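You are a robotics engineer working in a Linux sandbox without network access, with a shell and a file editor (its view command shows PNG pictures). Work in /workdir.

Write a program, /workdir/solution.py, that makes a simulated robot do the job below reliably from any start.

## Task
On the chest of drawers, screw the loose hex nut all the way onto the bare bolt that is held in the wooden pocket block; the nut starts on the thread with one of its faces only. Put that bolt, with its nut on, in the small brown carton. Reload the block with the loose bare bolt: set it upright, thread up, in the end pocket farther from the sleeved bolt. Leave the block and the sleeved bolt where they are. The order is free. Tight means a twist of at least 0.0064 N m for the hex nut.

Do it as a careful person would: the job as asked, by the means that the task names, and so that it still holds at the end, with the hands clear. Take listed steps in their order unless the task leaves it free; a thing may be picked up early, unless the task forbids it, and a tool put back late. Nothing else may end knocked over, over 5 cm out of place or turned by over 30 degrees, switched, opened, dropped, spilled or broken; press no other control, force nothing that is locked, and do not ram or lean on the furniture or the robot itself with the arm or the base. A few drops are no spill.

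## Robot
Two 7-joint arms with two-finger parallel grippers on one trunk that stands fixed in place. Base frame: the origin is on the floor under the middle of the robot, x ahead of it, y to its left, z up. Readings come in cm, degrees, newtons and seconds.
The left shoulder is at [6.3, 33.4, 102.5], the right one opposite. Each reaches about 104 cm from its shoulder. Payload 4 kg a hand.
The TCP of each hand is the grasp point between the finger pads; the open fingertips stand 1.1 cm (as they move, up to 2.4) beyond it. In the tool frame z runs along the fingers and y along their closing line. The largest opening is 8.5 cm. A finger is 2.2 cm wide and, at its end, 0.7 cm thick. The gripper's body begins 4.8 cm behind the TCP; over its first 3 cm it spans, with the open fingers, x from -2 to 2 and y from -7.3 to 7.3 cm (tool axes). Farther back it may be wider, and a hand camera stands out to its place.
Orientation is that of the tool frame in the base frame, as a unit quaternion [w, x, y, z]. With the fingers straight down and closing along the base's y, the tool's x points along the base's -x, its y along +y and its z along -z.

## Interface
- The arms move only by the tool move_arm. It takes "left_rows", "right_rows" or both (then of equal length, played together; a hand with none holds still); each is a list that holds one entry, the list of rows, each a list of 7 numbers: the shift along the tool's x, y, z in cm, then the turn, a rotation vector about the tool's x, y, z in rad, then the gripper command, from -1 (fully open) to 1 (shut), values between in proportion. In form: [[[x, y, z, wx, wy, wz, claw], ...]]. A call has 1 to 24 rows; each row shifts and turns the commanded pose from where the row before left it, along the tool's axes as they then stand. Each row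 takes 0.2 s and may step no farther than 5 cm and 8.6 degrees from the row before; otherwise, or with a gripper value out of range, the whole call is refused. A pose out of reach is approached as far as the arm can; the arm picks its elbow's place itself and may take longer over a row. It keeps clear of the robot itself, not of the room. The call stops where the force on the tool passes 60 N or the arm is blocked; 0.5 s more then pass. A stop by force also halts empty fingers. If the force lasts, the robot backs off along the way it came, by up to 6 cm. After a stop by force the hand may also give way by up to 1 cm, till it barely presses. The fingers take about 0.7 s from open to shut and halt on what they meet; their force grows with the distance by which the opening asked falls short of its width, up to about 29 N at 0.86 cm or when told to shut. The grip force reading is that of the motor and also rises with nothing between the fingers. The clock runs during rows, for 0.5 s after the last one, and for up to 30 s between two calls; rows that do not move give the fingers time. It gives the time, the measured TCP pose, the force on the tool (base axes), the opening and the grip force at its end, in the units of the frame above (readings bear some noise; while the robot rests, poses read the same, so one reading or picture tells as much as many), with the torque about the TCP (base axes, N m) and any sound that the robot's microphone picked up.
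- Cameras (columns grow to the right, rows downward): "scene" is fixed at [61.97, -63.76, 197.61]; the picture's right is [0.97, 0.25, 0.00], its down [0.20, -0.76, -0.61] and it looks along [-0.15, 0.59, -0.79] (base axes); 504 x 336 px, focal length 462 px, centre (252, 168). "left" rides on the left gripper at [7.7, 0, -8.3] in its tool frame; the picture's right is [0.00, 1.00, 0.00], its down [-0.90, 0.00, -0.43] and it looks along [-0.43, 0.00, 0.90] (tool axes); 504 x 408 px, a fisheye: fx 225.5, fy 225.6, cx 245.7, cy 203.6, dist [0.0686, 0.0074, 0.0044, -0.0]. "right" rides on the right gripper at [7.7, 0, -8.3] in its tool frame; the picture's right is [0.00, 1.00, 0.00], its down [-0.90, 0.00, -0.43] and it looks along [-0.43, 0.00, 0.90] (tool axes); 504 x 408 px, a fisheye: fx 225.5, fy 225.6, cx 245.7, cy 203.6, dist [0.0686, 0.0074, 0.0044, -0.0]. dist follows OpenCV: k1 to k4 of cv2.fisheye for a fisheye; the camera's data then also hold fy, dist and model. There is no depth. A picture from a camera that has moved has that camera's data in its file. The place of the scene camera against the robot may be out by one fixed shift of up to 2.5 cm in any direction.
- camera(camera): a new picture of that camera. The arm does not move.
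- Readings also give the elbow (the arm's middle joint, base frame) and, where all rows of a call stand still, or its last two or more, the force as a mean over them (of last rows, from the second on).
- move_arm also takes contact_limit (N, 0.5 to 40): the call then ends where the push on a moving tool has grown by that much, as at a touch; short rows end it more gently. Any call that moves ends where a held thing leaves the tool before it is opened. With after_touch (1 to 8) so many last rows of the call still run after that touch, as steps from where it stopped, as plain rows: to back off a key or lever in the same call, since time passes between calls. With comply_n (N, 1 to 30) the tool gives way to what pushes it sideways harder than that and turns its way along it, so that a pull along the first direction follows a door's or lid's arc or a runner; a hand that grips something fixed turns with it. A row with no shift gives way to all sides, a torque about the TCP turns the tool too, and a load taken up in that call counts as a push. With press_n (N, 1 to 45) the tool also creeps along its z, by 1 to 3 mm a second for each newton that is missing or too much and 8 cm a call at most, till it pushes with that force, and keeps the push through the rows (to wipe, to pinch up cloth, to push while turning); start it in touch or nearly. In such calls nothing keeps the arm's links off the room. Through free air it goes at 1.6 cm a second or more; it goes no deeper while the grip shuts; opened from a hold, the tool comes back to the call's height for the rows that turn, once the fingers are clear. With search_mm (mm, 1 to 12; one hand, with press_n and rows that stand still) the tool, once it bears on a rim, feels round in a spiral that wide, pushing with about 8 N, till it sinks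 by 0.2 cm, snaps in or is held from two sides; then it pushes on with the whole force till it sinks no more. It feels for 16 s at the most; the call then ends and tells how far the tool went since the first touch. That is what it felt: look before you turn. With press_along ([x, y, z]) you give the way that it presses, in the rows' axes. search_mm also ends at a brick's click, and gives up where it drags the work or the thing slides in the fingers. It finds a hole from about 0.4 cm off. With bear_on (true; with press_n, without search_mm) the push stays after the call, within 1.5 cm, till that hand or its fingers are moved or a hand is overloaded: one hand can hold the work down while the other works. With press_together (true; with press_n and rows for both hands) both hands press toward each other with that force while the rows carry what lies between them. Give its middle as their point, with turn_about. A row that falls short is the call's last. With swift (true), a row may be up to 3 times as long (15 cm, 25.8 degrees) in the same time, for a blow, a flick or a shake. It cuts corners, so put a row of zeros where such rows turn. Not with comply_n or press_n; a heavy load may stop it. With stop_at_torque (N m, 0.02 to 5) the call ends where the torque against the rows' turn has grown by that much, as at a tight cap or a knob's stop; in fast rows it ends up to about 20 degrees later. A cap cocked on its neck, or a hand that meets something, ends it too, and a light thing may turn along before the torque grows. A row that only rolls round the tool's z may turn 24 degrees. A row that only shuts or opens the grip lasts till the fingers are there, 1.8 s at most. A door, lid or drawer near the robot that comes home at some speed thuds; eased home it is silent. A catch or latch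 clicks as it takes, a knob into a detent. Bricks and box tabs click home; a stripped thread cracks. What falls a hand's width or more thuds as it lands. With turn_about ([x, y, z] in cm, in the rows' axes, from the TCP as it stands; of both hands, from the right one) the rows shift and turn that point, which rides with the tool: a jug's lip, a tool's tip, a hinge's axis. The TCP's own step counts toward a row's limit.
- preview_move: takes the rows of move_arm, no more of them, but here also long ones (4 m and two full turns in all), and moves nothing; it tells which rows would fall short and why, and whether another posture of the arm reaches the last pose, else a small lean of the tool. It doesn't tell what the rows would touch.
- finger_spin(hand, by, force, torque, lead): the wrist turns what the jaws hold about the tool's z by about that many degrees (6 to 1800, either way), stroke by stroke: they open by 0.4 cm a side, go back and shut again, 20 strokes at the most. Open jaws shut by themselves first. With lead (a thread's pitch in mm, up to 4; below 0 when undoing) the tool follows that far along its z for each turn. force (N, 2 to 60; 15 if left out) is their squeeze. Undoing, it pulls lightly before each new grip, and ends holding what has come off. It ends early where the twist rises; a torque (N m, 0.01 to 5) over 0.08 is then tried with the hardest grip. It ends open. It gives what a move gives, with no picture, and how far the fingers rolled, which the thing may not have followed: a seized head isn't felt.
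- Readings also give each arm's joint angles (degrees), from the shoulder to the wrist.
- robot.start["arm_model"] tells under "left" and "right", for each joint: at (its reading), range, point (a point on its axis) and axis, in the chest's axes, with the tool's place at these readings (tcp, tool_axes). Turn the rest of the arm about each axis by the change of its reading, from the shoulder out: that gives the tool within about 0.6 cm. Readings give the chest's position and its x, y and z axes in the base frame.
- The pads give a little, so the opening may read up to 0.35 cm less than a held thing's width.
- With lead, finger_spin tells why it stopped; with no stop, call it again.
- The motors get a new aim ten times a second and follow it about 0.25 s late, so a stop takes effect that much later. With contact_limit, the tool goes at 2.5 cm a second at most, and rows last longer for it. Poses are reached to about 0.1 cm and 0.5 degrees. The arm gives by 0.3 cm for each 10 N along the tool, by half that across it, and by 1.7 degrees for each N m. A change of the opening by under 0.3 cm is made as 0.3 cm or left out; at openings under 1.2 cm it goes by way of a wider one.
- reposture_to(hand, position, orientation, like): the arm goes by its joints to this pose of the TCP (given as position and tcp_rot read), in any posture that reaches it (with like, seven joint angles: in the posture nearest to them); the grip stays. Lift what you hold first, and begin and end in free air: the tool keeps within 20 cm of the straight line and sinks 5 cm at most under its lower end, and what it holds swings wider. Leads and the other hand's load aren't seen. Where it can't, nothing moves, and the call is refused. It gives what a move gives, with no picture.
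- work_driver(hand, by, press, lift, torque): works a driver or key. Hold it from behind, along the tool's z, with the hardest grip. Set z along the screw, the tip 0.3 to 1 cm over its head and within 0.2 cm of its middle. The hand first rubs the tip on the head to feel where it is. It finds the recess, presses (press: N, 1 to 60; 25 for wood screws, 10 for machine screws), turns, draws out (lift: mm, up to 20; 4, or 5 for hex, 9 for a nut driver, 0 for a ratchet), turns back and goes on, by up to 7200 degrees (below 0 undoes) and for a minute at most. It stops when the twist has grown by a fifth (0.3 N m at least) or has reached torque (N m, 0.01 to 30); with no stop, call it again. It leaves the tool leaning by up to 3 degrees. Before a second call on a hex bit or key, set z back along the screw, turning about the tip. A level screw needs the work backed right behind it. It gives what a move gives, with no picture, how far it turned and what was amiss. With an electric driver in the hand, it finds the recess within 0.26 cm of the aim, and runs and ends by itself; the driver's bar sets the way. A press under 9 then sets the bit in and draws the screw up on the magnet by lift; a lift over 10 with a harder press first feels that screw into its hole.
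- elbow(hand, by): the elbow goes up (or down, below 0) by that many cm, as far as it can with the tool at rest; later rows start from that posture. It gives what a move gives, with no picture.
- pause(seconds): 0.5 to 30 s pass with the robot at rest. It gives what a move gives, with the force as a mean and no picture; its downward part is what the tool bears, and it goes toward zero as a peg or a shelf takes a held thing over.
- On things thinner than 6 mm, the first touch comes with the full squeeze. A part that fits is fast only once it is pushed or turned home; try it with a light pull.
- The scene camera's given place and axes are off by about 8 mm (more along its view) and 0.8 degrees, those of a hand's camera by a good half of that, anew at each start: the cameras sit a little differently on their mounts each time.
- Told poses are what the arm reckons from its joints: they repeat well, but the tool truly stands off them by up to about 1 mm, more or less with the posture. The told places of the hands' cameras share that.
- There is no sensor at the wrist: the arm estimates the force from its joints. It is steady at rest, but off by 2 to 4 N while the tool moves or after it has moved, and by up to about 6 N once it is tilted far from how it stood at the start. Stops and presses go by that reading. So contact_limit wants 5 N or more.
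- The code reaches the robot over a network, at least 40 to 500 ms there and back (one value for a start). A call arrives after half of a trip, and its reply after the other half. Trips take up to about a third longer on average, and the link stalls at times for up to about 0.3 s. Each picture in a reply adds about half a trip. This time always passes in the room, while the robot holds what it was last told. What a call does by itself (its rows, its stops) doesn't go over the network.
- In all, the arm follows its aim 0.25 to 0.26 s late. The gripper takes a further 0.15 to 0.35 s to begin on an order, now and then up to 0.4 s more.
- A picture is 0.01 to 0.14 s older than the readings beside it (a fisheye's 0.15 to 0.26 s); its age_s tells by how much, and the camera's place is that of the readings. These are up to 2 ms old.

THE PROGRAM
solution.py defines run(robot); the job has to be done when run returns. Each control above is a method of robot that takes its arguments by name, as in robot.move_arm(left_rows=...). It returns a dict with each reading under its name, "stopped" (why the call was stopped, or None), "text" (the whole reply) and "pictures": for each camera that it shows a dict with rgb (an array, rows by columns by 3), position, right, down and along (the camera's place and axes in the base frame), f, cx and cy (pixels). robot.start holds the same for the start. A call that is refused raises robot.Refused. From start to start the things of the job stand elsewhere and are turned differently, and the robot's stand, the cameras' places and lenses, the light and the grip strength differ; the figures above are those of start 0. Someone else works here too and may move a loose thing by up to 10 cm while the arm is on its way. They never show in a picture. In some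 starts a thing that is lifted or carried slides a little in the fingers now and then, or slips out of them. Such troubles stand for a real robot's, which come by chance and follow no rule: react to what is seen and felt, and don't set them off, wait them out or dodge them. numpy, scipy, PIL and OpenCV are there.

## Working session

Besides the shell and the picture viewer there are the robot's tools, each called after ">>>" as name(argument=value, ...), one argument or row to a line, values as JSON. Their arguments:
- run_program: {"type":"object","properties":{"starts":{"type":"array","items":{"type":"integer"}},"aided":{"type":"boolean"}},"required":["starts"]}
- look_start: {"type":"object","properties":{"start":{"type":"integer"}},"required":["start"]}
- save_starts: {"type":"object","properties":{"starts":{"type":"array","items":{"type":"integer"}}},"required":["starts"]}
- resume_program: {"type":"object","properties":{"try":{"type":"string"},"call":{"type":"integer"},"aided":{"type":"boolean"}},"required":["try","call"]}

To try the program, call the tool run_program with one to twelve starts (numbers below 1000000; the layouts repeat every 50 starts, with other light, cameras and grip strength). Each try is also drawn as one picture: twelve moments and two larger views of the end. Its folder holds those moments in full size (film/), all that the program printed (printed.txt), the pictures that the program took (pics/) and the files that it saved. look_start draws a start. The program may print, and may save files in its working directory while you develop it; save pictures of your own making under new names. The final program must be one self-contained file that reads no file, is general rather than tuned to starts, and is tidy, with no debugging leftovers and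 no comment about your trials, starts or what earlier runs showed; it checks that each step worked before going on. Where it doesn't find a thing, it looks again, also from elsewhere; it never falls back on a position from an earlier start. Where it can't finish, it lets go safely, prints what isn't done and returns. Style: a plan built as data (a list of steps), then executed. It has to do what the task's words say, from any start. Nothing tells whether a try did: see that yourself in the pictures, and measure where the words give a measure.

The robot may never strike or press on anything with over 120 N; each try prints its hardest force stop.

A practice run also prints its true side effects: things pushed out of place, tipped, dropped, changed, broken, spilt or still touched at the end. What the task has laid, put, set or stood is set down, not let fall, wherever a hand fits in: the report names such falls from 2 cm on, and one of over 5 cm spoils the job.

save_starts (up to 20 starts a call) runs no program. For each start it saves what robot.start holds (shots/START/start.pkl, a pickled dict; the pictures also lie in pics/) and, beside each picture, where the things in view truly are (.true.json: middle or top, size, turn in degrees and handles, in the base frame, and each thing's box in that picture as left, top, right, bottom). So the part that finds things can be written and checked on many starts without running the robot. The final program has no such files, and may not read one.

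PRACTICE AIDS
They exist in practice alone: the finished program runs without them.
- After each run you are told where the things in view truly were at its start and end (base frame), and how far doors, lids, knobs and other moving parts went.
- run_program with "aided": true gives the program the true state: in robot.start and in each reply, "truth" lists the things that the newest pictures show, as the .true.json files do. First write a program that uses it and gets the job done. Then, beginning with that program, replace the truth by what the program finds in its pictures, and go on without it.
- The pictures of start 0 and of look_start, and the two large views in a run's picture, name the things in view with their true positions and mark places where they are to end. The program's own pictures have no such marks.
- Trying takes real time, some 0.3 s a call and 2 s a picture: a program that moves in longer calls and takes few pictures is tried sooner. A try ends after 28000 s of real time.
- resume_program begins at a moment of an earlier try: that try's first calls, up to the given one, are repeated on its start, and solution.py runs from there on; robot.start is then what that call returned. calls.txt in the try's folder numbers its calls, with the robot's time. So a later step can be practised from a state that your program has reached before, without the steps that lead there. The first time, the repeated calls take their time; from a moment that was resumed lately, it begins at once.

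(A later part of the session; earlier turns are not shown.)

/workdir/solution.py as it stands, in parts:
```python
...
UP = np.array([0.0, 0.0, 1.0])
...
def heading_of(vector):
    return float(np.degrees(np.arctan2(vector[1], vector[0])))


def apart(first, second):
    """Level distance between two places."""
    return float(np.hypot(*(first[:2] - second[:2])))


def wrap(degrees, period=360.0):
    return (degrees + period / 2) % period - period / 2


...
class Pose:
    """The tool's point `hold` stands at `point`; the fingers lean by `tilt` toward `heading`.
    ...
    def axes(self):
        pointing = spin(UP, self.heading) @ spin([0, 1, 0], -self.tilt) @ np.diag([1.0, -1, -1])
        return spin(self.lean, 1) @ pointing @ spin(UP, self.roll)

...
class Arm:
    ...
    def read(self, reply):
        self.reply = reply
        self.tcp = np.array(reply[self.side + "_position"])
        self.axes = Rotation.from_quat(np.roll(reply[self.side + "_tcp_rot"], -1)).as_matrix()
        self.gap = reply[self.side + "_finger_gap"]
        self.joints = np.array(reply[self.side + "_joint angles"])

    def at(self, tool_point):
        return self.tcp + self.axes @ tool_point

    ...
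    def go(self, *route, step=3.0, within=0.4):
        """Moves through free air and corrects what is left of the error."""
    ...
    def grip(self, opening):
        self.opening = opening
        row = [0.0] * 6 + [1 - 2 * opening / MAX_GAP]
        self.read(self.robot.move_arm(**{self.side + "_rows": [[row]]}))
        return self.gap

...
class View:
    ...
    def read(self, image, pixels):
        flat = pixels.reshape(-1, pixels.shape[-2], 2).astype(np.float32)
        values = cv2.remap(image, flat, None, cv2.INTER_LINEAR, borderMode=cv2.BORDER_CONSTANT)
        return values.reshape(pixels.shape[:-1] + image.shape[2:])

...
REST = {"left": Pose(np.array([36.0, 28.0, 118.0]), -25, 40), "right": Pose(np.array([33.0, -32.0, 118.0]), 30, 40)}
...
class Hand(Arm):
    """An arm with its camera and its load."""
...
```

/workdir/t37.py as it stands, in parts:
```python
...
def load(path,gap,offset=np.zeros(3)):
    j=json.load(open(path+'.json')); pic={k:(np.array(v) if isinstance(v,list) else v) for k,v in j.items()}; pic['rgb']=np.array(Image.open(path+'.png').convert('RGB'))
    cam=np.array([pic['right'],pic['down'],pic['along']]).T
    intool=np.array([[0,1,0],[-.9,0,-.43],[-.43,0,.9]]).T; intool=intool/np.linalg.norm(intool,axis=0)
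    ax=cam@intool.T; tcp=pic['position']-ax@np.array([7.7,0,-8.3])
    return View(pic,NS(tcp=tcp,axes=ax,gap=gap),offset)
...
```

```bash
cd /workdir && sed -n 900,1332p solution.py
```

```text
    def approach(self, place, heading, tilt):
        """From a hover with a place in view down to the pads' corners on the ground on both sides of it."""
        grasp = Pose(np.r_[place[:2], self.ground(place)] - 0.3 * toward(heading), heading, tilt, hold=PAD_CORNER)
        return [grasp.shifted(3.2 * UP - 2 * toward(heading)), grasp.shifted(3.2 * UP), grasp]

    def approaches(self, hand, thing, period, tilts, swing):
        """Approaches to a lying thing within `swing` of the arm's own direction, the straightest first."""
        straight = hand.facing(thing)
        turns = sorted(wrap(thing[3] - straight + np.arange(0, 360, period)), key=abs)
        return [self.approach(thing, straight + turn, tilt) for tilt in tilts for turn in turns if abs(turn) <= swing]

    def pinch(self, hand, grasp):
        """Feels for the ground with the open fingers, shuts them just above it and lifts. Gives the level felt."""
        hand.go(grasp.shifted(3.2 * UP), grasp.shifted(0.9 * UP), step=1.0, within=0.15)
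        if not hand.feel(grasp.shifted(-0.9 * UP)):
            raise Trouble("the fingers did not touch the top")
        level = hand.at(grasp.hold)[2]
        grasp = grasp.but(point=np.r_[grasp.point[:2], level + 0.06])
        hand.go(grasp.shifted(0.3 * UP))
        hand.go(grasp, within=0.06)
        hand.take()
        hand.go(self.raised(grasp))
        return level

    def set_down(self, hand, pose):
        self.travel(hand, pose.shifted(2 * UP), within=0.15)
        hand.feel(pose.shifted(-0.3 * UP), step=0.15)
        hand.let_go()
        hand.go(hand.pose.shifted(3 * UP))

    def pick(self, hand, kind):
        """Finds a lying thing and picks it up. Gives how much higher than expected its ground was."""
        self.put_back(hand)
        detect = partial(self.lying, kind)
        thing = self.seek(hand, kind.name, detect)
        try:
            hover, _, _ = self.choose(hand, self.approaches(hand, thing, kind.period, [kind.tilt], 65))
        except Cramped:
            self.bring_forward(kind, thing, hand)
            raise
        self.travel(hand, hover, within=0.15)
        seen = [other for other in detect(hand.look()) if apart(other, thing) < 1.0]
        if not seen:
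            raise Trouble(f"the {kind.name} is no longer where it was")
        _, _, grasp = self.approach(seen[0], hover.heading + wrap(seen[0][3] - hover.heading, kind.period), kind.tilt)
        level = self.pinch(hand, grasp)
        hand.expect(kind)
        return level - grasp.point[2]

    def bring_forward(self, kind, thing, taker):
        """Has either hand move an awkwardly lying thing before the block and turn it to suit the taker."""
        period, front = min(kind.period, 180), self.spot(-6, -8.5)
        for hand in (self.right, self.left):
            with suppress(Cramped):
                _, _, grasp = self.choose(hand, self.approaches(hand, thing, period, [0, 20, 40], 180))
                break
        else:
            return
        hand.let_go()
        self.travel(hand, grasp.shifted(3.2 * UP))
        self.pinch(hand, grasp)
        hand.expect(kind)
        suited = taker.facing(front) + 20 + grasp.heading - thing[3]
        headings = sorted(hand.facing(front) + steps(180, 15), key=lambda other: abs(wrap(other - suited, kind.period)))
        self.set_down(hand, self.choose(hand, [self.approach(front, other, grasp.tilt)[1:] for other in headings])[-1])

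    def put_back(self, hand):
        """Sets down what the hand still holds where it took it, and leaves the fingers ajar."""
        if hand.taken_at is not None and hand.gap > 0.5:
            self.set_down(hand, hand.taken_at)
        else:
            hand.let_go()

    def clear_hands(self):
        """Lets go of what is not carried and takes both hands to their rests."""
        for hand in (self.left, self.right):
            if hand.opening == 0 and hand.taken_at is None:
                hand.let_go()
            self.park(hand)

    def empty_hands(self):
        self.put_back(self.left)
        self.put_back(self.right)


NUT = Kind("nut", find_nuts, NUT_FLATS, 60, 30)
LOOSE_BOLT = Kind("loose bolt", partial(find_lying_bolts, end=BARE_END), 2 * SHANK_RADIUS, 360, 50)
NUTTED_BOLT = Kind("bolt with its nut", partial(find_lying_bolts, end=NUTTED_END), 2 * SHANK_RADIUS, 180, 25)

# Where the things sit in the tool frame when they are held.
NUT_HOLD = np.array([-0.72, 0.0, 2.3])
NUT_REGRIP = np.array([0.0, 0.0, 1.4])
SHANK_HOLD = np.array([0.0, 0.0, 1.6])
FOOT_HOLD = np.array([1.57, 0.0, 4.8])

STROKE, HALF_TURNS = 120.0, [180, -180]
SURVEYS = [Pose(np.array([40.0, -20.0, 118.0]), 25, 40), Pose(np.array([44.0, -12.0, 118.0]), 35, 35),
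           Pose(np.array([44.0, -26.0, 120.0]), 45, 40), Pose(np.array([40.0, -12.0, 122.0]), 0, 45)]


class Job(Bench):
    """The steps of the job. The right hand screws and reloads, the left one serves the carton."""

    def __init__(self, robot):
        super().__init__(robot)
        self.bare = self.thread_top = self.nut_grip = self.carton_rolls = self.end_pocket = None

    def survey(self):
        self.park(self.left)
        for lookout in SURVEYS:
            self.right.reposture(lookout, READY_JOINTS)
            found = read_block(self.right.look())
            if found:
                self.block, self.bare, sleeved = found
                self.standing = {self.bare, sleeved}
                return
        raise Trouble("the block with its two bolts is nowhere to be seen")

    def locate_block(self):
        """Finds the block from above, keeping its known height. Gives the picture and the height seen."""
        for lookout in (LOOKOUTS[0], (-5, 1), (5, 1), (0, -3)):
            view = self.look_at(self.right, self.spot(*lookout))
            seen = find_block(view)
            if seen is not None:
                self.block = np.r_[seen[:2], self.block[2], self.block[3] + wrap(seen[3] - self.block[3], 180)]
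                return view, seen[2]
        raise Trouble("the block does not show from above")

    def measure_block(self):
        self.calibrate(self.right)
        view, self.block[2] = self.locate_block()
        self.carton = next(iter(self.cartons(view)), None)

    def pick_nut(self):
        self.block[2] += self.pick(self.right, NUT)

    def aim_nut(self, behind):
        """Sees the held nut and the bolt's end in one picture. Gives the pose that has the nut on that end."""
        hand, top = self.right, self.pocket(self.bare) + BOLT_RISE * UP
        view = hand.look()
        nut, hole = fit_disc(view, hand.at(NUT_HOLD), NUT_HOLE / 2, 0.8, LIGHT_INSIDE)
        end, pink = fit_disc(view, top - 0.4 * UP, SHANK_RADIUS, 1.0, PINK_INSIDE)
        if pink < 0.55:
            self.locate_block()
            raise Trouble("the bolt's thread does not show")
        self.thread_top = np.r_[end[:2], top[2]]
        hold = hand.to_tool(nut) if hole > 0.6 else NUT_HOLD
        return behind.but(point=self.thread_top + NUT_HEIGHT / 2 * UP, hold=hold)

    def stroke(self, start, force):
        """Turns the gripped nut clockwise about the bolt while pressing it down."""
        poses = [start] * 2 + start.way_to(start.but(heading=start.heading - STROKE), 3.0, 7.5)
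        self.right.play(poses, press_n=force, press_along=(start.axes.T @ -UP).tolist())

    def nut_has_caught(self):
        """Lifts and leans the nut: a bolt that it has caught follows, any other stays and comes into view."""
        hand, upright = self.right, self.right.pose
        down = (BOLT_LENGTH + NUT_HEIGHT / 2) * -UP
        lifted = upright.but(point=upright.point + down + 0.5 * UP, hold=upright.hold + upright.axes.T @ down)
        hand.go(lifted, within=0.08)
        hand.go(lifted.but(tilt=upright.tilt + 9), within=0.15)
        caught = uncovered(hand.look(), hand.at(upright.hold), upright.heading) < 0.18
        if not caught:
            hand.go(lifted.but(tilt=upright.tilt + 16).shifted(0.2 * UP), within=0.15)
            caught = fit_disc(hand.look(), self.thread_top - 0.4 * UP, SHANK_RADIUS, 0.4, PINK_INSIDE)[1] < 0.4
        hand.go(lifted, within=0.08)
        hand.go(upright if caught else upright.shifted(1.5 * UP), within=0.08)
        return caught

    def turn_nut_over(self):
        """Lays the nut on the block, takes it from the side and lets it down past its tipping point."""
        hand, place, heading = self.right, self.spot(-POCKET_PITCH, -2.0), self.across + 20
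        self.set_down(hand, self.approach(place, heading, NUT.tilt)[-1])
        self.pinch(hand, self.approach(place + 0.6 * toward(heading), heading, 68)[-1])
        hand.expect(NUT)
        self.set_down(hand, Pose(place + 0.3 * UP, heading, 57, 180, PAD_CORNER * [-1, 1, 1]))

    def start_nut(self):
        hand, top = self.right, self.pocket(self.bare) + BOLT_RISE * UP
        heading = hand.facing(top) + 50
        behind = Pose(top + 0.8 * UP - 2.5 * toward(heading), heading, NUT.tilt, hold=NUT_HOLD)
        self.travel(hand, behind.shifted(UP))
        for nudge in [0 * UP, *ring(0.12, 3)]:
            hand.go(behind.shifted(UP), behind, within=0.1)
            hand.expect(NUT)
            on_top = self.aim_nut(behind).shifted(nudge)
            hand.go(on_top.shifted(0.7 * UP), within=0.04)
            if not hand.feel(on_top.shifted(-UP)):
                hand.go(on_top.shifted(UP))
                continue
            on_top = on_top.but(point=np.r_[on_top.point[:2], hand.at(on_top.hold)[2]])
            self.stroke(on_top, 8)
            hand.expect(NUT)
            if self.nut_has_caught():
                self.nut_grip = on_top.shifted(-nudge).but(hold=NUT_REGRIP)
                hand.let_go()
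                return
        self.turn_nut_over()
        raise Lost("the nut does not catch with that face, and has been turned over")

    def turn_nut(self, descent, force):
        hand, grip = self.right, self.nut_grip.shifted(-descent * UP)
        hand.go(grip.but(heading=hand.pose.heading), grip, within=0.1)
        hand.grip(0)
        hand.expect(NUT)
        self.stroke(grip, force)
        hand.let_go()

    def nut_descent(self):
        """How far the nut has gone down the thread, felt with the shut fingertips."""
        hand = self.right
        touch = self.nut_grip.shifted(NUT_HEIGHT / 2 * UP).but(hold=np.r_[PAD_CORNER[:2], fingertip(0)])
        hand.go(self.nut_grip, touch.shifted(UP))
        hand.grip(0)
        hand.go(touch.shifted(0.2 * UP), within=0.06)
        touched = hand.feel(touch.shifted(-1.2 * UP), step=0.07)
        descent = touch.point[2] - hand.at(touch.hold)[2]
        hand.go(touch.shifted(UP))
        hand.let_go()
        if not touched:
            raise Trouble("the fingertips did not meet the nut")
        return descent

    def screw_nut(self):
        """Turns the nut until it sinks no further; from then on it turns the bolt along, against the pocket."""
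        a_stroke = THREAD_PITCH * STROKE / 360
        for descent in np.arange(0, 0.45, a_stroke):
            self.turn_nut(descent, 8)
        descent = self.nut_descent()
        for _ in range(4):
            for _ in range(3):
                self.turn_nut(descent, 14)
            before, descent = descent, self.nut_descent()
            if descent - before < 1.6 * a_stroke and descent > 2 * THREAD_PITCH:
                return
        raise Trouble("the nut does not come to its seat")

    def find_carton(self):
        self.calibrate(self.left)
        self.carton = self.seek(self.left, "carton", self.cartons, self.carton)

    def bolt_in_carton(self):
        view = self.look_at(self.left, self.lookout_for(self.carton))
        return metal_in_carton(view, fit_carton(view, self.carton)[0]) > 0.6

    def draw_bolt(self):
        """Grips the shank under the nut and lifts it out of the pocket. Tells whether the bolt came along."""
        hand, shank = self.left, self.thread_top - 2.8 * UP
        self.put_back(hand)
        grasps = [Pose(shank, hand.facing(shank) + turn, 57, hold=SHANK_HOLD) for turn in (20, 25, 30, 35, 0, -25)]
        before, grasp, lifted = self.choose(hand, [[grasp.shifted(-4 * grasp.axes[:, 2]), grasp, self.raised(grasp)]
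                                                   for grasp in grasps])
        self.travel(hand, before, within=0.15)
        hand.go(grasp, step=1.0, within=0.1)
        hand.take()
        hand.go(grasp.shifted(2 * UP), step=0.5)
        hand.go(lifted)
        return hand.holds(NUTTED_BOLT)

    def take_bolt(self):
        """Takes the bolt from its pocket, or else from wherever it has slipped to."""
        self.standing.discard(self.bare)
        if self.draw_bolt():
            self.carton_rolls = HALF_TURNS
        elif not self.bolt_in_carton():
            self.pick(self.left, NUTTED_BOLT)
            self.carton_rolls = [0]

    def carton_approaches(self):
        """From above the carton down to its floor with the bolt level; square to the walls first, then askew."""
        hand, middle = self.left, np.r_[self.carton[:2], self.table + 2.2]
        straight = hand.facing(middle) + 25
        headings = straight + np.array(sorted(wrap(self.carton[3] - straight + np.array([0, 90]), 180), key=abs))
        lows = [Pose(middle - 0.3 * toward(heading), heading, NUTTED_BOLT.tilt, roll, SHANK_HOLD)
                for askew in (0, 12, -12) for heading in headings + askew for roll in self.carton_rolls]
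        return [[hand.carried(low, middle).shifted(11 * UP), low.shifted(5 * UP), low] for low in lows]

    def carton_stays(self, seen):
        return apart(seen, self.carton) < 1.2 and abs(wrap(seen[3] - self.carton[3], 180)) < 8

    def lower_into_carton(self):
        hand = self.left
        high, above, low = self.choose(hand, self.carton_approaches(), 1.8, spare=0.5)
        self.travel(hand, high if high.roll else high.shifted(-7 * toward(high.heading)))
        hand.expect(NUTTED_BOLT)
        if not any(map(self.carton_stays, self.cartons(hand.look()))):
            seen = self.seek(hand, "carton", self.cartons, self.carton)
            if not self.carton_stays(seen):
                self.carton = seen
                raise Trouble("the carton is no longer where it was")
            self.travel(hand, high)
            hand.expect(NUTTED_BOLT)
        hand.go(high, above, within=0.15)
        hand.feel(low, step=0.2)
        if hand.pose.point[2] > low.point[2] + 0.6:
            raise Trouble("the hand does not get into the carton")
        hand.let_go(1.8)
        hand.go(above, step=0.7)
        hand.go(high)

    def lay_bolt(self):
        if self.left.holds(NUTTED_BOLT):
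            self.lower_into_carton()
        if not self.bolt_in_carton():
            raise Lost("the bolt does not show in the carton")

    def measure_pocket(self):
        hand, pocket = self.right, self.pocket(0)
        self.travel(hand, self.approach(pocket, self.across, LOOK_TILT)[0], within=0.15)
        self.end_pocket, plain = fit_pocket(hand.look(), pocket, self.block[3])
        if plain < 0.35:
            self.locate_block()
            raise Trouble("the end pocket does not show empty")

    def pick_loose_bolt(self):
        self.pick(self.right, LOOSE_BOLT)

    def aim_foot(self):
        """Sees the held bolt stand beside the pocket. Gives poses that have it upright over it, the likeliest first."""
        hand, forward = self.right, toward(self.across)
        view, foot = hand.look(), np.r_[hand.at(FOOT_HOLD)[:2], self.end_pocket[2]]
        expected = foot + fit_pocket(view, self.end_pocket, self.block[3])[0] - self.end_pocket
        slip = fit_foot(view, expected) - expected
        depth = slip @ forward
        guesses = [0.3 * depth] if abs(depth) < 0.3 else [0, depth]  # the camera judges depth poorly from here
        return [hand.pose.but(point=self.end_pocket, hold=hand.to_tool(foot + slip + (guess - depth) * forward),
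                              tilt=hand.pose.tilt - np.degrees(max(0, guess) / BOLT_LENGTH)) for guess in guesses]

    def poke(self, over):
        """Lowers the held bolt from where it is. Tells whether its foot has gone into the pocket."""
        hand = self.right
        hand.feel(hand.pose.shifted((over.point[2] - POCKET_DEPTH - 0.3 - hand.at(over.hold)[2]) * UP))
        return over.point[2] - hand.at(over.hold)[2] > POCKET_DEPTH * 2 / 3

    def lean_in(self, over, way):
        """Dips the edge of the foot into the pocket, slides it into a corner and rights the bolt there."""
        hand, edge = self.right, over.hold + over.axes.T @ (FOOT_RADIUS * way)
        dipped = over.but(hold=edge, lean=25 * np.cross(UP, way)).shifted(0.3 * way - 0.15 * UP)
        hand.go(over.shifted(0.4 * UP))
        hand.go(dipped.shifted(0.45 * UP), within=0.05)
        if hand.feel(dipped) or hand.at(edge)[2] > over.point[2] - 0.04:
            return False
        cornered = dipped.shifted(0.65 * way - 0.3 * UP)
        hand.play(dipped.way_to(cornered, 0.1, 5.0))
        hand.play(cornered.way_to(cornered.but(lean=over.lean).shifted(0.08 * way), 0.1, 3.0))
        return self.poke(over)

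    def enter_pocket(self, over):
        """Tries straight down, then leaning in from several sides. Tells whether the foot has gone in."""
        hand, forward = self.right, toward(self.across)
        hand.go(hand.pose.shifted(0.4 * UP))
        hand.go(over.shifted(0.4 * UP), within=0.04)
        return self.poke(over) or any(self.lean_in(over.shifted(nudge * forward), toward(self.across + turn))
                                      for nudge, turn in ((0, -45), (0, 45), (0.3, -45), (-0.3, 45)))

    def stand_bolt(self):
        hand = self.right
        beside = Pose(self.end_pocket - 1.6 * toward(self.block[3]), self.across, 92 - LOOSE_BOLT.tilt, hold=FOOT_HOLD)
        above, = self.choose(hand, [[beside.but(roll=roll).shifted(2 * UP)] for roll in HALF_TURNS], LOOSE_BOLT.width)
        self.travel(hand, above, within=0.1)
        hand.expect(LOOSE_BOLT)
        if not (hand.feel(above.shifted(-3.2 * UP)) and any(map(self.enter_pocket, self.aim_foot()))):
            self.put_back(hand)
            raise Lost("the bolt's foot does not go into the pocket")
        hand.let_go()
        hand.go(hand.pose.shifted(-4 * hand.axes[:, 2]))

    def check_bolt(self):
        top = self.end_pocket + BOLT_RISE * UP
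        for shift in (0, 4):
            view = self.look_at(self.right, top + shift * toward(self.across))
            end, pink = fit_disc(view, top - 0.4 * UP, SHANK_RADIUS, 1.0, PINK_INSIDE)
            if pink > 0.55 and apart(end, top) < 0.6:
                return
        raise Lost("the bolt does not stand upright in the pocket")


@dataclass(frozen=True)
class Step:
    """`back` is how many steps the plan goes back when the thing in work gets lost in this one."""
    goal: str
    action: Callable
    back: int = 0


CLEAR_HANDS = Step("clear the hands", Job.clear_hands)
PLAN = [
    Step("find the block and its bolts", Job.survey),
    Step("measure the block from above", Job.measure_block),
    Step("pick up the nut", Job.pick_nut),
    Step("start the nut on the bare bolt", Job.start_nut, back=1),
    Step("screw the nut home", Job.screw_nut, back=2),
    Step("find the carton", Job.find_carton),
    Step("take the bolt with its nut", Job.take_bolt),
    Step("lay the bolt in the carton", Job.lay_bolt, back=1),
    Step("measure the empty end pocket", Job.measure_pocket),
    Step("pick up the loose bolt", Job.pick_loose_bolt),
    Step("stand the loose bolt in the end pocket", Job.stand_bolt, back=1),
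    Step("check that it stands upright", Job.check_bolt, back=2),
    CLEAR_HANDS,
]
GIVE_UP = [Step("put back what is held", Job.empty_hands), CLEAR_HANDS]
SETBACKS_A_STEP = 5


def run(robot):
    job, index, setbacks = Job(robot), 0, Counter()

    def attempt(step):
        """Carries out a step. Gives what went wrong, or None."""
        try:
            step.action(job)
        except (Trouble, robot.Refused) as trouble:
            print(f"Could not {step.goal}: {trouble}.")
            return trouble
        return None

    while index < len(PLAN) and setbacks[index] < SETBACKS_A_STEP:
        trouble = attempt(PLAN[index])
        if trouble is None:
            index += 1
        else:
            setbacks[index] += 1
            attempt(CLEAR_HANDS)
            index -= PLAN[index].back if isinstance(trouble, Lost) else 0
    if index == len(PLAN):
        print("The job is done.")
        return
    for step in GIVE_UP:
        attempt(step)
    print("Not done:", "; ".join(step.goal for step in PLAN[index:-1] or PLAN[-1:]))
```

```bash
cd /workdir && ls runs | tail -14 && ls runs/037_start807 && grep -h "Could not\|Not done" runs/0[23]*/printed.txt | sort | uniq -c | sort -rn | head -20; sed -n 1,400p runs/037_start807/calls.txt | cut -c1-110 | sed -n '120,185p'
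```

```text
036_start727
036_start731
037_start807
037_start809
037_start833
037_start835
037_start836
037_start838
037_start839
037_start840
037_start841
037_start842
037_start843
037_start844
calls.txt
film
film.png
pics
printed.txt
solution.py
     19 Could not start the nut on the bare bolt: the bolt's thread does not show.
     18 Could not stand the loose bolt in the end pocket: the bolt's foot does not go into the pocket.
     17 Could not pick up the loose bolt: the loose bolt is nowhere to be seen.
     15 Could not pick up the nut: the nut is nowhere to be seen.
     15 Could not pick up the loose bolt: the right hand has no room there.
     10 Could not start the nut on the bare bolt: the nut is not in the right hand.
      8 Could not clear the hands: it found no way there; nothing moved.
      7 Not done: pick up the loose bolt; stand the loose bolt in the end pocket; check that it stands upright
      7 Could not start the nut on the bare bolt: the nut does not catch with that face, and has been turned over.
      5 Could not take the bolt with its nut: the left hand has no room there.
      5 Could not take the bolt with its nut: the bolt with its nut is nowhere to be seen.
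      5 Could not lay the bolt in the carton: the left hand has no room there.
      4 Could not stand the loose bolt in the end pocket: the loose bolt is not in the right hand.
      4 Could not pick up the loose bolt: the loose bolt is no longer where it was.
      4 Could not lay the bolt in the carton: the bolt does not show in the carton.
      3 Not done: pick up the nut; start the nut on the bare bolt; screw the nut home
      2 Not done: take the bolt with its nut; lay the bolt in the carton
      2 Not done: start the nut on the bare bolt; screw the nut home
      2 Not done: stand the loose bolt in the end pocket; check that it stands upright
      2 Could not stand the loose bolt in the end pocket: the right arm does not reach there.
120 297.6 s move_arm
121 299.4 s move_arm
122 303.9 s move_arm
123 305.1 s move_arm
124 306.5 s move_arm
125 308.1 s move_arm
126 313.4 s move_arm
127 314.6 s move_arm
128 316.3 s move_arm
129 317.3 s move_arm
130 318.5 s move_arm
131 322.9 s move_arm
132 326.9 s reposture_to
133 330.4 s move_arm
134 330.7 s camera
135 332.9 s move_arm
136 333.2 s camera
137 336.3 s move_arm
138 336.6 s camera
139 338.4 s move_arm
140 343.0 s move_arm
141 345.4 s move_arm
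142 347.0 s move_arm
143 348.9 s move_arm
144 350.5 s move_arm
145 356.2 s move_arm
146 361.0 s move_arm
147 361.3 s camera
148 364.4 s move_arm
149 369.6 s move_arm
150 371.0 s move_arm
151 372.6 s move_arm
152 375.2 s move_arm
153 376.9 s move_arm
154 382.1 s move_arm
155 387.3 s move_arm
156 388.7 s move_arm
157 389.1 s camera
158 390.7 s move_arm
159 394.1 s move_arm
160 395.3 s reposture_to
161 400.4 s move_arm
162 402.0 s move_arm
163 402.3 s camera
164 403.5 s move_arm
165 403.8 s camera
166 407.2 s move_arm
167 407.5 s camera
168 411.0 s move_arm
169 411.3 s camera
170 415.8 s move_arm
171 416.1 s camera
172 419.2 s move_arm
173 423.4 s move_arm
174 424.6 s move_arm
175 426.2 s move_arm
176 427.9 s move_arm
177 429.7 s move_arm
178 435.0 s move_arm
179 440.2 s move_arm
180 441.8 s move_arm
181 447.1 s move_arm
182 449.4 s move_arm
183 449.7 s camera
184 451.1 s move_arm
185 452.7 s move_arm
```

```bash
cd /workdir && grep -l finger_spin *.py keep/*.py keep/*/* 2>/dev/null; grep -l finger_spin runs/*/calls.txt; cat tail_r.py | head -60
```

```text
runs/006_start4/calls.txt
runs/007_start4/calls.txt
runs/018_start4/calls.txt
runs/019_start4/calls.txt
np.set_printoptions(precision=2,suppress=True,linewidth=220)
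import pickle
def run(robot):
    h=Hand(robot,'left'); h.opening=0
    low=Pose(np.array([70.09,23.36,96.83]),8,25,180,SHANK_HOLD); h.pose=low.shifted(11*UP)
    def see(tag):
        r=robot.camera(camera='left'); T={t['name']:t for t in r['truth']}
        print(tag,h.at(SHANK_HOLD),h.force,h.gap,[(n,T[n]['centre'],T[n]['yaw']) for n in ('small carton','hex nut') if n in T])
        cv2.imwrite(f'd_{tag}.png',r['pictures']['left']['rgb'][:,:,::-1])
    see('high'); h.go(low.shifted(5.5*UP)); see('above')
    for z in (2,1,.5,0): h.feel(low.shifted(z*UP),step=.25); see(f'z{z}')
    h.grip(1.8); see('open'); h.go(low.shifted(11*UP)); see('up')
```

```bash
cd /workdir && cat runs/019_start4/printed.txt | tail -30; echo ----; cat runs/019_start4/solution.py | tail -60; echo; echo -----; cat runs/018_start4/printed.txt | tail -30; grep -l "does not catch" runs/0[23]*/printed.txt
```

```text
----
import sys,pickle
sys.path.insert(0,'/workdir')
from src.motion import *
def run(robot):
    sys.stdout=open('log.txt','w',buffering=1)
    if 'arm_model' not in robot.start: robot.start['arm_model']=pickle.load(open('/workdir/shots/4/start.pkl','rb'))['arm_model']
    a=Arm(robot,'right'); hold=np.array([0,0,1.4])
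    def truth():
        T={t['name']:t for t in robot.camera(camera='right')['truth'] if t['name']=='hex nut' or (t['name']=='cone bolt' and t['tilt']<45)}
        return (T['hex nut']['yaw']-T['cone bolt']['yaw'])%360,T['cone bolt']['yaw'],T['hex nut']['centre'],T['hex nut']['yaw']
    ex=lambda r:[l[:260] for l in r['text'].split('\n') if not l.startswith(('left','right_','chest','clock','right joints'))]
    a.grip(2.6)
    for o in (dict(by=240,torque=.01,lead=1.25),dict(by=240,torque=.01,lead=4),dict(by=480,torque=.01,lead=4),dict(by=480,torque=.02,lead=4),dict(by=480,torque=.04,lead=4)):
        t=truth(); hd=heading_of(a.axes[:,0]); a.pose=Pose(a.at(hold),hd,0,0,hold)
        a.go(Pose(np.r_[t[2][:2],102.85],20+wrap(t[3]-20,60),0,0,hold),within=.1); z=a.tcp[2]
        r=robot.finger_spin(hand='right',force=29,**o); a.read(r); print('spin',o,ex(r),a.force,round(a.tcp[2]-z,2),truth())
        a.grip(2.6)

-----
Traceback (most recent call last):
  File "solution.py", line 25, in run
    a.grip(2.6); a.pose=a.pose.but(heading=P.heading+wrap(heading_of(a.axes[:,0])-P.heading)); a.go(P.but(heading=h+60+wrap(heading_of(a.axes[:,0])-h,60)),within=.06); spin_(**o)
                                                                                               ~~~~^^^^^^^^^^^^^^^^^^^^^^^^^^^^^^^^^^^^^^^^^^^^^^^^^^^^^^^^^^^^^^^^^^^
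  File "/workdir/src/motion.py", line 157, in go
    raise Trouble(f"the {self.side} arm fell {error:.1f} cm short")
src.motion.Trouble: the right arm fell 0.6 cm short
runs/025_start367/printed.txt
runs/026_start364/printed.txt
runs/026_start414/printed.txt
runs/028_start414/printed.txt
runs/035_start710/printed.txt
runs/035_start731/printed.txt
runs/036_start731/printed.txt
```

```bash
cd /workdir && for r in 006 007 018 019; do echo == $r; ls runs/${r}_start4; cat runs/${r}_start4/log.txt 2>/dev/null | cut -c1-600 | tail -20; done
```

```text
== 006
calls.txt
film
film.png
pics
printed.txt
solution.py
== 007
calls.txt
film
film.png
pics
printed.txt
solution.py
== 018
calls.txt
film
film.png
log.txt
pics
printed.txt
solution.py
[  4.   43.2 -47.2  54.1  30.   93.2  34.4] (305.0, 128.0, [57.7, -10.9, 102.7])
0 8 1.36 STOP -2 -1.4 [-0.18, 0.06, -0.22] (303.0, 130.0, [57.7, -10.8, 102.7])
1 14 1.36 STOP -2 -1.8 [0.04, -0.05, -0.13] (299.0, 132.0, [57.7, -10.8, 102.7])
2 8 1.36 STOP -3 -1.6 [-0.16, 0.24, -0.18] (295.0, 133.0, [57.8, -10.8, 102.7])
3 14 1.36 STOP -2 -1.1 [-0.28, 0.22, -0.01] (292.0, 134.0, [57.8, -10.8, 102.7])
4 8 1.36 STOP -3 -0.3 [-0.17, 0.36, -0.03] (289.0, 134.0, [57.7, -10.8, 102.7])
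5 14 1.36 STOP -1 -0.9 [-0.1, 0.28, -0.11] (286.0, 136.0, [57.8, -10.8, 102.7])
6 8 1.36 STOP -7 -0.6 [0.09, 0.11, -0.07] (278.0, 137.0, [57.7, -10.8, 102.7])
7 14 1.36 STOP -3 -0.6 [-0.06, 0.15, 0.02] (274.0, 139.0, [57.8, -10.7, 102.7])
8 8 1.36  -120 7.9 [-0.02, 0.19, -0.03] (153.0, 139.0, [57.8, -10.9, 102.6])
9 14 1.36 STOP -10 0.0 [0.03, -0.12, -0.08] (141.0, 141.0, [57.8, -10.7, 102.6])
10 8 1.36 STOP -3 -0.7 [-0.13, 0.28, 0.05] (137.0, 143.0, [57.7, -10.8, 102.6])
11 14 1.36  -120 15.2 [0.07, 0.25, -0.14] (17.0, 143.0, [57.8, -10.8, 102.6])
12 8 1.36 STOP -59 -1.4 [0.01, 0.04, -0.15] (315.0, 145.0, [57.8, -10.8, 102.6])
13 14 1.36  -120 14.4 [-0.14, 0.25, -0.04] (196.0, 145.0, [57.8, -10.8, 102.5])
spin {'by': 120, 'torque': 0.01} ['fingers rolled: 120.0', 'strokes: 2'] [-0.1  0.1 -1.3] (129.0, 90.0, [57.8, -10.8, 102.5])
== 019
calls.txt
film
film.png
log.txt
pics
printed.txt
solution.py
spin {'by': 240, 'torque': 0.01, 'lead': 1.25} ['fingers rolled: 240.0', 'strokes: 4'] [-0.8 -0.2 -0.5] -0.09 (96.0, -126.0, [57.7, -10.8, 102.5], -30.0)
spin {'by': 240, 'torque': 0.01, 'lead': 4} ['fingers rolled: 114.0', 'strokes: 3', 'stopped: the twist at the wrist rose to the torque asked for'] [ 0.7  0.1 -0.6] -0.01 (94.0, 111.0, [57.7, -10.7, 102.5], -155.0)
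spin {'by': 480, 'torque': 0.01, 'lead': 4} ['fingers rolled: 121.0', 'strokes: 4', 'stopped: the twist at the wrist rose to the torque asked for'] [ 0.9 -1.2  0.1] 0.0 (86.0, -17.0, [57.6, -10.8, 102.5], 69.0)
spin {'by': 480, 'torque': 0.02, 'lead': 4} ['fingers rolled: 480.0', 'strokes: 4'] [ 0.9 -0.6 -1.2] -0.05 (83.0, -134.0, [57.7, -10.9, 102.5], -51.0)
spin {'by': 480, 'torque': 0.04, 'lead': 4} ['fingers rolled: 480.0', 'strokes: 4'] [ 1.5  0.5 -1.2] 0.14 (83.0, 106.0, [57.6, -10.8, 102.5], -171.0)
```

```bash
cd /workdir && cat > twist_probe.py <<'EOF'
import sys,pickle
sys.path.insert(0,'/workdir')
from src.job import *
def run(robot):
    if 'arm_model' not in robot.start: robot.start['arm_model']=pickle.load(open('/workdir/shots/4/start.pkl','rb'))['arm_model']
    a=Hand(robot,'right'); a.pose=REST['right']; hold=np.array([0,0,1.4])
    def truth(cam='right'):
        T=robot.camera(camera=cam)['truth']
        nut=[t for t in T if t['name']=='hex nut'][0]
        bolt=min((t for t in T if 'bolt' in t['name']),key=lambda t:apart(np.array(t['centre']),np.array(nut['centre'])))
        return (nut['yaw']-bolt['yaw'])%360,bolt['yaw'],nut['centre'],nut['yaw'],bolt['centre']
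    ex=lambda r:[l[:200] for l in r['text'].split('\n') if l.startswith(('fingers','strokes','stopped'))]
    t=truth('scene'); print('before',t)
    a.grip(2.6)
    a.go(Pose(np.array(t[2])+8*UP,20,0,0,hold))
    for o in (dict(by=240,torque=.01,lead=4),dict(by=240,torque=.01,lead=4)):
        t=truth(); hd=heading_of(a.axes[:,0]); a.pose=Pose(a.at(hold),hd,0,0,hold)
        a.go(Pose(np.array(t[2])+.35*UP,20+wrap(t[3]-20,60),0,0,hold),step=1.,within=.1)
        r=robot.finger_spin(hand='right',force=29,**o); a.read(r); print('spin',o,ex(r),truth())
        a.grip(2.6)
EOF
cp twist_probe.py solution.py; for s in 807 809 833 835 836 838 839 840 841 842 843 844; do echo -n "$s: "; grep reposture runs/037_start$s/calls.txt | tr '\n' ';'; echo; done
```

```text
807: 1 6.8 s reposture_to;2 14.6 s reposture_to;132 326.9 s reposture_to;160 395.3 s reposture_to;205 499.3 s reposture_to;
809: 1 6.8 s reposture_to;2 14.4 s reposture_to;132 316.6 s reposture_to;159 381.7 s reposture_to;207 485.5 s reposture_to;
833: 1 6.8 s reposture_to;2 14.4 s reposture_to;133 307.0 s reposture_to;162 372.7 s reposture_to;204 465.2 s reposture_to;
835: 1 6.9 s reposture_to;2 14.7 s reposture_to;127 322.1 s reposture_to;155 389.4 s reposture_to;206 505.6 s reposture_to;
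836: 1 6.8 s reposture_to;2 14.6 s reposture_to;23 44.8 s reposture_to;146 334.0 s reposture_to;175 400.0 s reposture_to;217 492.6 s reposture_to;
838: 1 7.0 s reposture_to;2 14.3 s reposture_to;134 296.0 s reposture_to;162 357.1 s reposture_to;207 449.5 s reposture_to;
839: 1 6.5 s reposture_to;2 14.2 s reposture_to;132 319.5 s reposture_to;163 390.1 s reposture_to;207 494.2 s reposture_to;
840: 1 6.6 s reposture_to;2 14.3 s reposture_to;134 305.6 s reposture_to;164 371.2 s reposture_to;199 449.2 s reposture_to;
841: 1 6.7 s reposture_to;2 14.0 s reposture_to;124 284.9 s reposture_to;154 347.4 s reposture_to;196 436.1 s reposture_to;
842: 1 7.1 s reposture_to;2 14.8 s reposture_to;130 313.8 s reposture_to;160 383.2 s reposture_to;213 498.2 s reposture_to;
843: 1 6.9 s reposture_to;2 14.7 s reposture_to;128 315.9 s reposture_to;157 385.2 s reposture_to;203 489.9 s reposture_to;
844: 1 6.6 s reposture_to;2 14.3 s reposture_to;125 286.9 s reposture_to;154 351.0 s reposture_to;201 447.6 s reposture_to;
```

>>> resume_program(
  try="037_start807",
  call=132,
  aided=true,
)

```text
start 807: the program crashed; ended at 328 s after 1 calls; force stops 0; side effects: none; picture: runs/038_start807/film.png
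truly, at the start (base frame, cm): cone bolt middle [68.2, -7.4, 99.4], turned 135.0 degrees; small carton middle [70.1, 23.3, 97.5], turned 98.0 degrees; cone bolt middle [62.5, -16.5, 95.5], turned -45.0 degrees; first pocket of the block top [68.2, -7.4, 96.2], turned 135.0 degrees; flat washer middle [57.6, 3.2, 102.1], turned -165.0 degrees; expansion sleeve middle [57.6, 3.2, 99.5], turned -165.0 degrees; pocket block middle [59.4, 1.4, 96.2], turned 135.0 degrees
truly, at the end (base frame, cm): cone bolt middle [68.2, -7.4, 99.4], turned -8.0 degrees; small carton middle [70.1, 23.3, 97.5], turned 98.0 degrees; cone bolt middle [62.5, -16.5, 95.5], turned -45.0 degrees; first pocket of the block top [68.2, -7.4, 96.2], turned 135.0 degrees; flat washer middle [57.6, 3.2, 102.0], turned -165.0 degrees; expansion sleeve middle [57.6, 3.2, 99.5], turned -165.0 degrees; pocket block middle [59.4, 1.4, 96.2], turned 135.0 degrees
truly, parts that move: top chest drawer slides from 0 (shut) to 343 (open) mm: 0 at the start, 0 to 0 on the way, 0 at the end; desk fan speed dial turns from 0 (shut) to 120 (open) degrees: 0 at the start, 0 to 0 on the way, 0 at the end; desk fan vanes turns from 0 (shut) to 180 (open) degrees: 0 at the start, 0 to 0 on the way, 0 at the end; second chest drawer slides from 0 (shut) to 343 (open) mm: 0 at the start, 0 to 0 on the way, 0 at the end
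Traceback (most recent call last):
  File "solution.py", line 13, in run
    t=truth('scene'); print('before',t)
  File "solution.py", line 9, in truth
    nut=[t for t in T if t['name']=='hex nut'][0]
        ~~~~~~~~~~~~~~~~~~~~~~~~~~~~~~~~~~~~~~^^^
IndexError: list index out of range
```

>>> resume_program(
  try="037_start841",
  call=124,
  aided=true,
)

```text
start 841: the program crashed; ended at 285 s after 1 calls; force stops 0; side effects: none; picture: runs/039_start841/film.png
truly, at the start (base frame, cm): cone bolt middle [64.7, -3.9, 99.4], turned 135.0 degrees; small carton middle [70.0, 23.6, 97.5], turned -113.0 degrees; cone bolt middle [59.0, -13.0, 95.5], turned -45.0 degrees; first pocket of the block top [64.7, -3.9, 96.2], turned 135.0 degrees; flat washer middle [54.1, 6.7, 102.1], turned -165.0 degrees; expansion sleeve middle [54.1, 6.7, 99.5], turned -165.0 degrees; pocket block middle [55.9, 4.9, 96.2], turned 135.0 degrees; hex nut middle [66.5, 8.5, 95.3], turned 45.0 degrees
truly, at the end (base frame, cm): cone bolt middle [64.7, -3.9, 99.4], turned -10.0 degrees; small carton middle [70.0, 23.6, 97.5], turned -113.0 degrees; cone bolt middle [59.0, -13.0, 95.5], turned -45.0 degrees; first pocket of the block top [64.7, -4.0, 96.2], turned 135.0 degrees; flat washer middle [54.1, 6.7, 102.0], turned -165.0 degrees; expansion sleeve middle [54.1, 6.7, 99.5], turned -165.0 degrees; pocket block middle [55.9, 4.9, 96.2], turned 135.0 degrees
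truly, parts that move: top chest drawer slides from 0 (shut) to 343 (open) mm: 0 at the start, 0 to 0 on the way, 0 at the end; desk fan speed dial turns from 0 (shut) to 120 (open) degrees: 0 at the start, 0 to 0 on the way, 0 at the end; desk fan vanes turns from 0 (shut) to 180 (open) degrees: 0 at the start, 0 to 0 on the way, 0 at the end; second chest drawer slides from 0 (shut) to 343 (open) mm: 0 at the start, 0 to 0 on the way, 0 at the end
Traceback (most recent call last):
  File "solution.py", line 13, in run
    t=truth('scene'); print('before',t)
  File "solution.py", line 9, in truth
    nut=[t for t in T if t['name']=='hex nut'][0]
        ~~~~~~~~~~~~~~~~~~~~~~~~~~~~~~~~~~~~~~^^^
IndexError: list index out of range
```

>>> resume_program(
  try="037_start844",
  call=125,
  aided=true,
)

```text
start 844: the program ran to its end; ended at 368 s after 16 calls; force stops 0; side effects: none; picture: runs/040_start844/film.png
truly, at the start (base frame, cm): cone bolt middle [64.7, -10.9, 99.4], turned 135.0 degrees; small carton middle [56.6, 18.7, 97.5], turned 157.0 degrees; cone bolt middle [59.0, -20.1, 95.5], turned -45.0 degrees; first pocket of the block top [64.7, -10.9, 96.2], turned 135.0 degrees; flat washer middle [54.1, -0.3, 102.1], turned -165.0 degrees; expansion sleeve middle [54.1, -0.3, 99.5], turned -165.0 degrees; pocket block middle [55.9, -2.1, 96.2], turned 135.0 degrees; hex nut middle [66.5, 1.4, 95.3], turned 45.0 degrees
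truly, at the end (base frame, cm): cone bolt middle [64.6, -10.9, 99.4], turned 53.0 degrees; small carton middle [56.6, 18.7, 97.5], turned 157.0 degrees; cone bolt middle [59.0, -20.1, 95.5], turned -45.0 degrees; first pocket of the block top [64.7, -10.9, 96.2], turned 135.0 degrees; hex nut middle [64.6, -10.9, 102.5], turned 134.0 degrees; pocket block middle [55.9, -2.1, 96.2], turned 135.0 degrees; flat washer middle [54.1, -0.3, 102.0], turned -165.0 degrees; expansion sleeve middle [54.1, -0.3, 99.5], turned -165.0 degrees; sleeved and washered bolt middle [54.1, -0.3, 99.4], turned -165.0 degrees; top chest drawer middle [67.7, -10.0, 81.0], slid to 0.0 (shut 0.0, open 34.3); desk fan speed dial middle [83.8, -24.9, 99.7], turned to 0.0 degrees (shut 0.0, open 120.0); desk fan cord middle [86.7, 0.6, 96.7]; desk fan middle [89.5, -20.9, 114.9], turned -55.0 degrees; desk fan vanes middle [86.1, -23.3, 121.5], turned to 0.0 degrees (shut 0.0, open 180.0); desk fan plug middle [84.0, 13.3, 109.0], turned -45.0 degrees
truly, parts that move: top chest drawer slides from 0 (shut) to 343 (open) mm: 0 at the start, 0 to 0 on the way, 0 at the end; desk fan speed dial turns from 0 (shut) to 120 (open) degrees: 0 at the start, 0 to 0 on the way, 0 at the end; desk fan vanes turns from 0 (shut) to 180 (open) degrees: 0 at the start, 0 to 0 on the way, 0 at the end; second chest drawer slides from 0 (shut) to 343 (open) mm: 0 at the start, 0 to 0 on the way, 0 at the end
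before (81.0, -10.0, [64.7, -10.8, 102.5], 71.0, [64.7, -10.8, 99.4])
spin {'by': 240, 'torque': 0.01, 'lead': 4} ['fingers rolled: 84.0', 'strokes: 2', 'stopped: the twist at the wrist rose to the torque asked for'] (82.0, -113.0, [64.7, -10.9, 102.5], -31.0, [64.7, -10.9, 99.4])
spin {'by': 240, 'torque': 0.01, 'lead': 4} ['fingers rolled: 179.0', 'strokes: 6', 'stopped: the twist at the wrist rose to the torque asked for'] (81.0, 53.0, [64.6, -10.9, 102.5], 134.0, [64.6, -10.9, 99.4])
```

```bash
cd /workdir && python - <<'EOF'
s=open('twist_probe.py').read()
s=s.replace("""    t=truth('scene'); print('before',t)
    a.grip(2.6)
    a.go(Pose(np.array(t[2])+8*UP,20,0,0,hold))
""","""    T=robot.camera(camera='scene')['truth']
    b=[t for t in T if t['name']=='cone bolt' and t['centre'][2]>98][0]
    a.grip(2.6)
    a.go(Pose(np.array(b['centre'])+9*UP,20,0,0,hold)); print('before',truth())
""")
open('twist_probe.py','w').write(s)
EOF
cp twist_probe.py solution.py
```

```text
(no output)
```

>>> resume_program(
  try="037_start807",
  call=132,
  aided=true,
)

```text
start 807: the program crashed; ended at 333 s after 3 calls; force stops 0; side effects: none; picture: runs/041_start807/film.png
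truly, at the start (base frame, cm): cone bolt middle [68.2, -7.4, 99.4], turned 135.0 degrees; small carton middle [70.1, 23.3, 97.5], turned 98.0 degrees; cone bolt middle [62.5, -16.5, 95.5], turned -45.0 degrees; first pocket of the block top [68.2, -7.4, 96.2], turned 135.0 degrees; flat washer middle [57.6, 3.2, 102.1], turned -165.0 degrees; expansion sleeve middle [57.6, 3.2, 99.5], turned -165.0 degrees; pocket block middle [59.4, 1.4, 96.2], turned 135.0 degrees
truly, at the end (base frame, cm): cone bolt middle [68.2, -7.4, 99.4], turned -8.0 degrees; small carton middle [70.1, 23.3, 97.5], turned 98.0 degrees; cone bolt middle [62.5, -16.5, 95.5], turned -45.0 degrees; first pocket of the block top [68.2, -7.4, 96.2], turned 135.0 degrees; hex nut middle [68.2, -7.4, 102.5], turned 73.0 degrees; flat washer middle [57.6, 3.2, 102.0], turned -165.0 degrees; expansion sleeve middle [57.6, 3.2, 99.5], turned -165.0 degrees; sleeved and washered bolt middle [57.6, 3.2, 99.4], turned -165.0 degrees; pocket block middle [59.4, 1.4, 96.2], turned 135.0 degrees; desk fan speed dial middle [87.3, -21.4, 99.7], turned to 0.0 degrees (shut 0.0, open 120.0); desk fan vanes middle [89.6, -19.8, 121.5], turned to 0.0 degrees (shut 0.0, open 180.0); desk fan middle [93.0, -17.4, 114.9], turned -55.0 degrees; top chest drawer middle [71.3, -6.5, 81.0], slid to 0.0 (shut 0.0, open 34.3); desk fan cord middle [90.2, 4.1, 96.7]; desk fan plug middle [87.5, 16.9, 109.0], turned -45.0 degrees
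truly, parts that move: desk fan speed dial turns from 0 (shut) to 120 (open) degrees: 0 at the start, 0 to 0 on the way, 0 at the end; desk fan vanes turns from 0 (shut) to 180 (open) degrees: 0 at the start, 0 to 0 on the way, 0 at the end; top chest drawer slides from 0 (shut) to 343 (open) mm: 0 at the start, 0 to 0 on the way, 0 at the end
Traceback (most recent call last):
  File "solution.py", line 16, in run
    a.go(Pose(np.array(b['centre'])+9*UP,20,0,0,hold)); print('before',truth())
    ~~~~^^^^^^^^^^^^^^^^^^^^^^^^^^^^^^^^^^^^^^^^^^^^^^
  File "/workdir/src/motion.py", line 183, in go
    self.play(poses + [goal] * (3 if within < 0.2 else 1))
    ~~~~~~~~~^^^^^^^^^^^^^^^^^^^^^^^^^^^^^^^^^^^^^^^^^^^^^
  File "/workdir/src/motion.py", line 169, in play
    raise Cramped(f"the {self.side} arm does not reach there")
src.motion.Cramped: the right arm does not reach there
```

>>> resume_program(
  try="037_start841",
  call=124,
  aided=true,
)

```text
start 841: the program crashed; ended at 290 s after 3 calls; force stops 0; side effects: none; picture: runs/042_start841/film.png
truly, at the start (base frame, cm): cone bolt middle [64.7, -3.9, 99.4], turned 135.0 degrees; small carton middle [70.0, 23.6, 97.5], turned -113.0 degrees; cone bolt middle [59.0, -13.0, 95.5], turned -45.0 degrees; first pocket of the block top [64.7, -3.9, 96.2], turned 135.0 degrees; flat washer middle [54.1, 6.7, 102.1], turned -165.0 degrees; expansion sleeve middle [54.1, 6.7, 99.5], turned -165.0 degrees; pocket block middle [55.9, 4.9, 96.2], turned 135.0 degrees; hex nut middle [66.5, 8.5, 95.3], turned 45.0 degrees
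truly, at the end (base frame, cm): cone bolt middle [64.7, -3.9, 99.4], turned -10.0 degrees; small carton middle [70.0, 23.6, 97.5], turned -113.0 degrees; cone bolt middle [59.0, -13.0, 95.5], turned -45.0 degrees; first pocket of the block top [64.7, -4.0, 96.2], turned 135.0 degrees; hex nut middle [64.7, -3.9, 102.5], turned 77.0 degrees; flat washer middle [54.1, 6.7, 102.0], turned -165.0 degrees; expansion sleeve middle [54.1, 6.7, 99.5], turned -165.0 degrees; sleeved and washered bolt middle [54.1, 6.7, 99.4], turned -165.0 degrees; pocket block middle [55.9, 4.9, 96.2], turned 135.0 degrees; desk fan speed dial middle [83.7, -17.9, 99.7], turned to 0.0 degrees (shut 0.0, open 120.0); desk fan vanes middle [86.1, -16.3, 121.5], turned to 0.0 degrees (shut 0.0, open 180.0); desk fan middle [89.5, -13.9, 114.9], turned -55.0 degrees; top chest drawer middle [67.7, -3.0, 81.0], slid to 0.0 (shut 0.0, open 34.3); desk fan cord middle [86.7, 7.6, 96.7]; desk fan plug middle [84.0, 20.4, 109.0], turned -45.0 degrees
truly, parts that move: desk fan speed dial turns from 0 (shut) to 120 (open) degrees: 0 at the start, 0 to 0 on the way, 0 at the end; desk fan vanes turns from 0 (shut) to 180 (open) degrees: 0 at the start, 0 to 0 on the way, 0 at the end; top chest drawer slides from 0 (shut) to 343 (open) mm: 0 at the start, 0 to 0 on the way, 0 at the end
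Traceback (most recent call last):
  File "solution.py", line 16, in run
    a.go(Pose(np.array(b['centre'])+9*UP,20,0,0,hold)); print('before',truth())
    ~~~~^^^^^^^^^^^^^^^^^^^^^^^^^^^^^^^^^^^^^^^^^^^^^^
  File "/workdir/src/motion.py", line 183, in go
    self.play(poses + [goal] * (3 if within < 0.2 else 1))
    ~~~~~~~~~^^^^^^^^^^^^^^^^^^^^^^^^^^^^^^^^^^^^^^^^^^^^^
  File "/workdir/src/motion.py", line 169, in play
    raise Cramped(f"the {self.side} arm does not reach there")
src.motion.Cramped: the right arm does not reach there
```

>>> resume_program(
  try="037_start835",
  call=127,
  aided=true,
)

```text
start 835: the program ran to its end; ended at 384 s after 15 calls; force stops 0; side effects: none; picture: runs/043_start835/film.png
truly, at the start (base frame, cm): cone bolt middle [61.2, -7.4, 99.4], turned 135.0 degrees; small carton middle [53.7, 23.3, 97.5], turned -82.0 degrees; cone bolt middle [55.4, -16.5, 95.5], turned -45.0 degrees; first pocket of the block top [61.2, -7.4, 96.2], turned 135.0 degrees; flat washer middle [50.6, 3.2, 102.1], turned -165.0 degrees; expansion sleeve middle [50.6, 3.2, 99.5], turned -165.0 degrees; pocket block middle [52.3, 1.4, 96.2], turned 135.0 degrees; hex nut middle [62.9, 5.0, 95.3], turned 45.0 degrees
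truly, at the end (base frame, cm): cone bolt middle [61.2, -7.3, 99.4], turned 146.0 degrees; small carton middle [53.7, 23.3, 97.5], turned -82.0 degrees; cone bolt middle [55.4, -16.5, 95.5], turned -45.0 degrees; first pocket of the block top [61.2, -7.4, 96.2], turned 135.0 degrees; hex nut middle [61.2, -7.3, 102.5], turned -129.0 degrees; pocket block middle [52.4, 1.5, 96.2], turned 135.0 degrees; flat washer middle [50.6, 3.2, 102.0], turned -165.0 degrees; expansion sleeve middle [50.6, 3.2, 99.5], turned -165.0 degrees; top chest drawer middle [64.2, -6.5, 81.0], slid to 0.0 (shut 0.0, open 34.3); desk fan speed dial middle [80.2, -21.4, 99.7], turned to 0.0 degrees (shut 0.0, open 120.0); desk fan cord middle [83.1, 4.1, 96.7]; desk fan middle [86.0, -17.4, 114.9], turned -55.0 degrees; desk fan vanes middle [82.6, -19.8, 121.5], turned to 0.0 degrees (shut 0.0, open 180.0); desk fan plug middle [80.5, 16.9, 109.0], turned -45.0 degrees
truly, parts that move: desk fan vanes turns from 0 (shut) to 180 (open) degrees: 0 at the start, 0 to 0 on the way, 0 at the end; desk fan speed dial turns from 0 (shut) to 120 (open) degrees: 0 at the start, 0 to 0 on the way, 0 at the end; top chest drawer slides from 0 (shut) to 343 (open) mm: 0 at the start, 0 to 0 on the way, 0 at the end; second chest drawer slides from 0 (shut) to 343 (open) mm: 0 at the start, 0 to 0 on the way, 0 at the end
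before (84.0, -9.0, [61.2, -7.3, 102.5], 75.0, [61.2, -7.3, 99.4])
spin {'by': 240, 'torque': 0.01, 'lead': 4} ['fingers rolled: 47.0', 'strokes: 2', 'stopped: the twist at the wrist rose to the torque asked for'] (85.0, -66.0, [61.2, -7.3, 102.5], 19.0, [61.2, -7.3, 99.4])
spin {'by': 240, 'torque': 0.01, 'lead': 4} ['fingers rolled: 130.0', 'strokes: 4', 'stopped: the twist at the wrist rose to the torque asked for'] (85.0, 146.0, [61.2, -7.3, 102.5], -129.0, [61.2, -7.3, 99.4])
```

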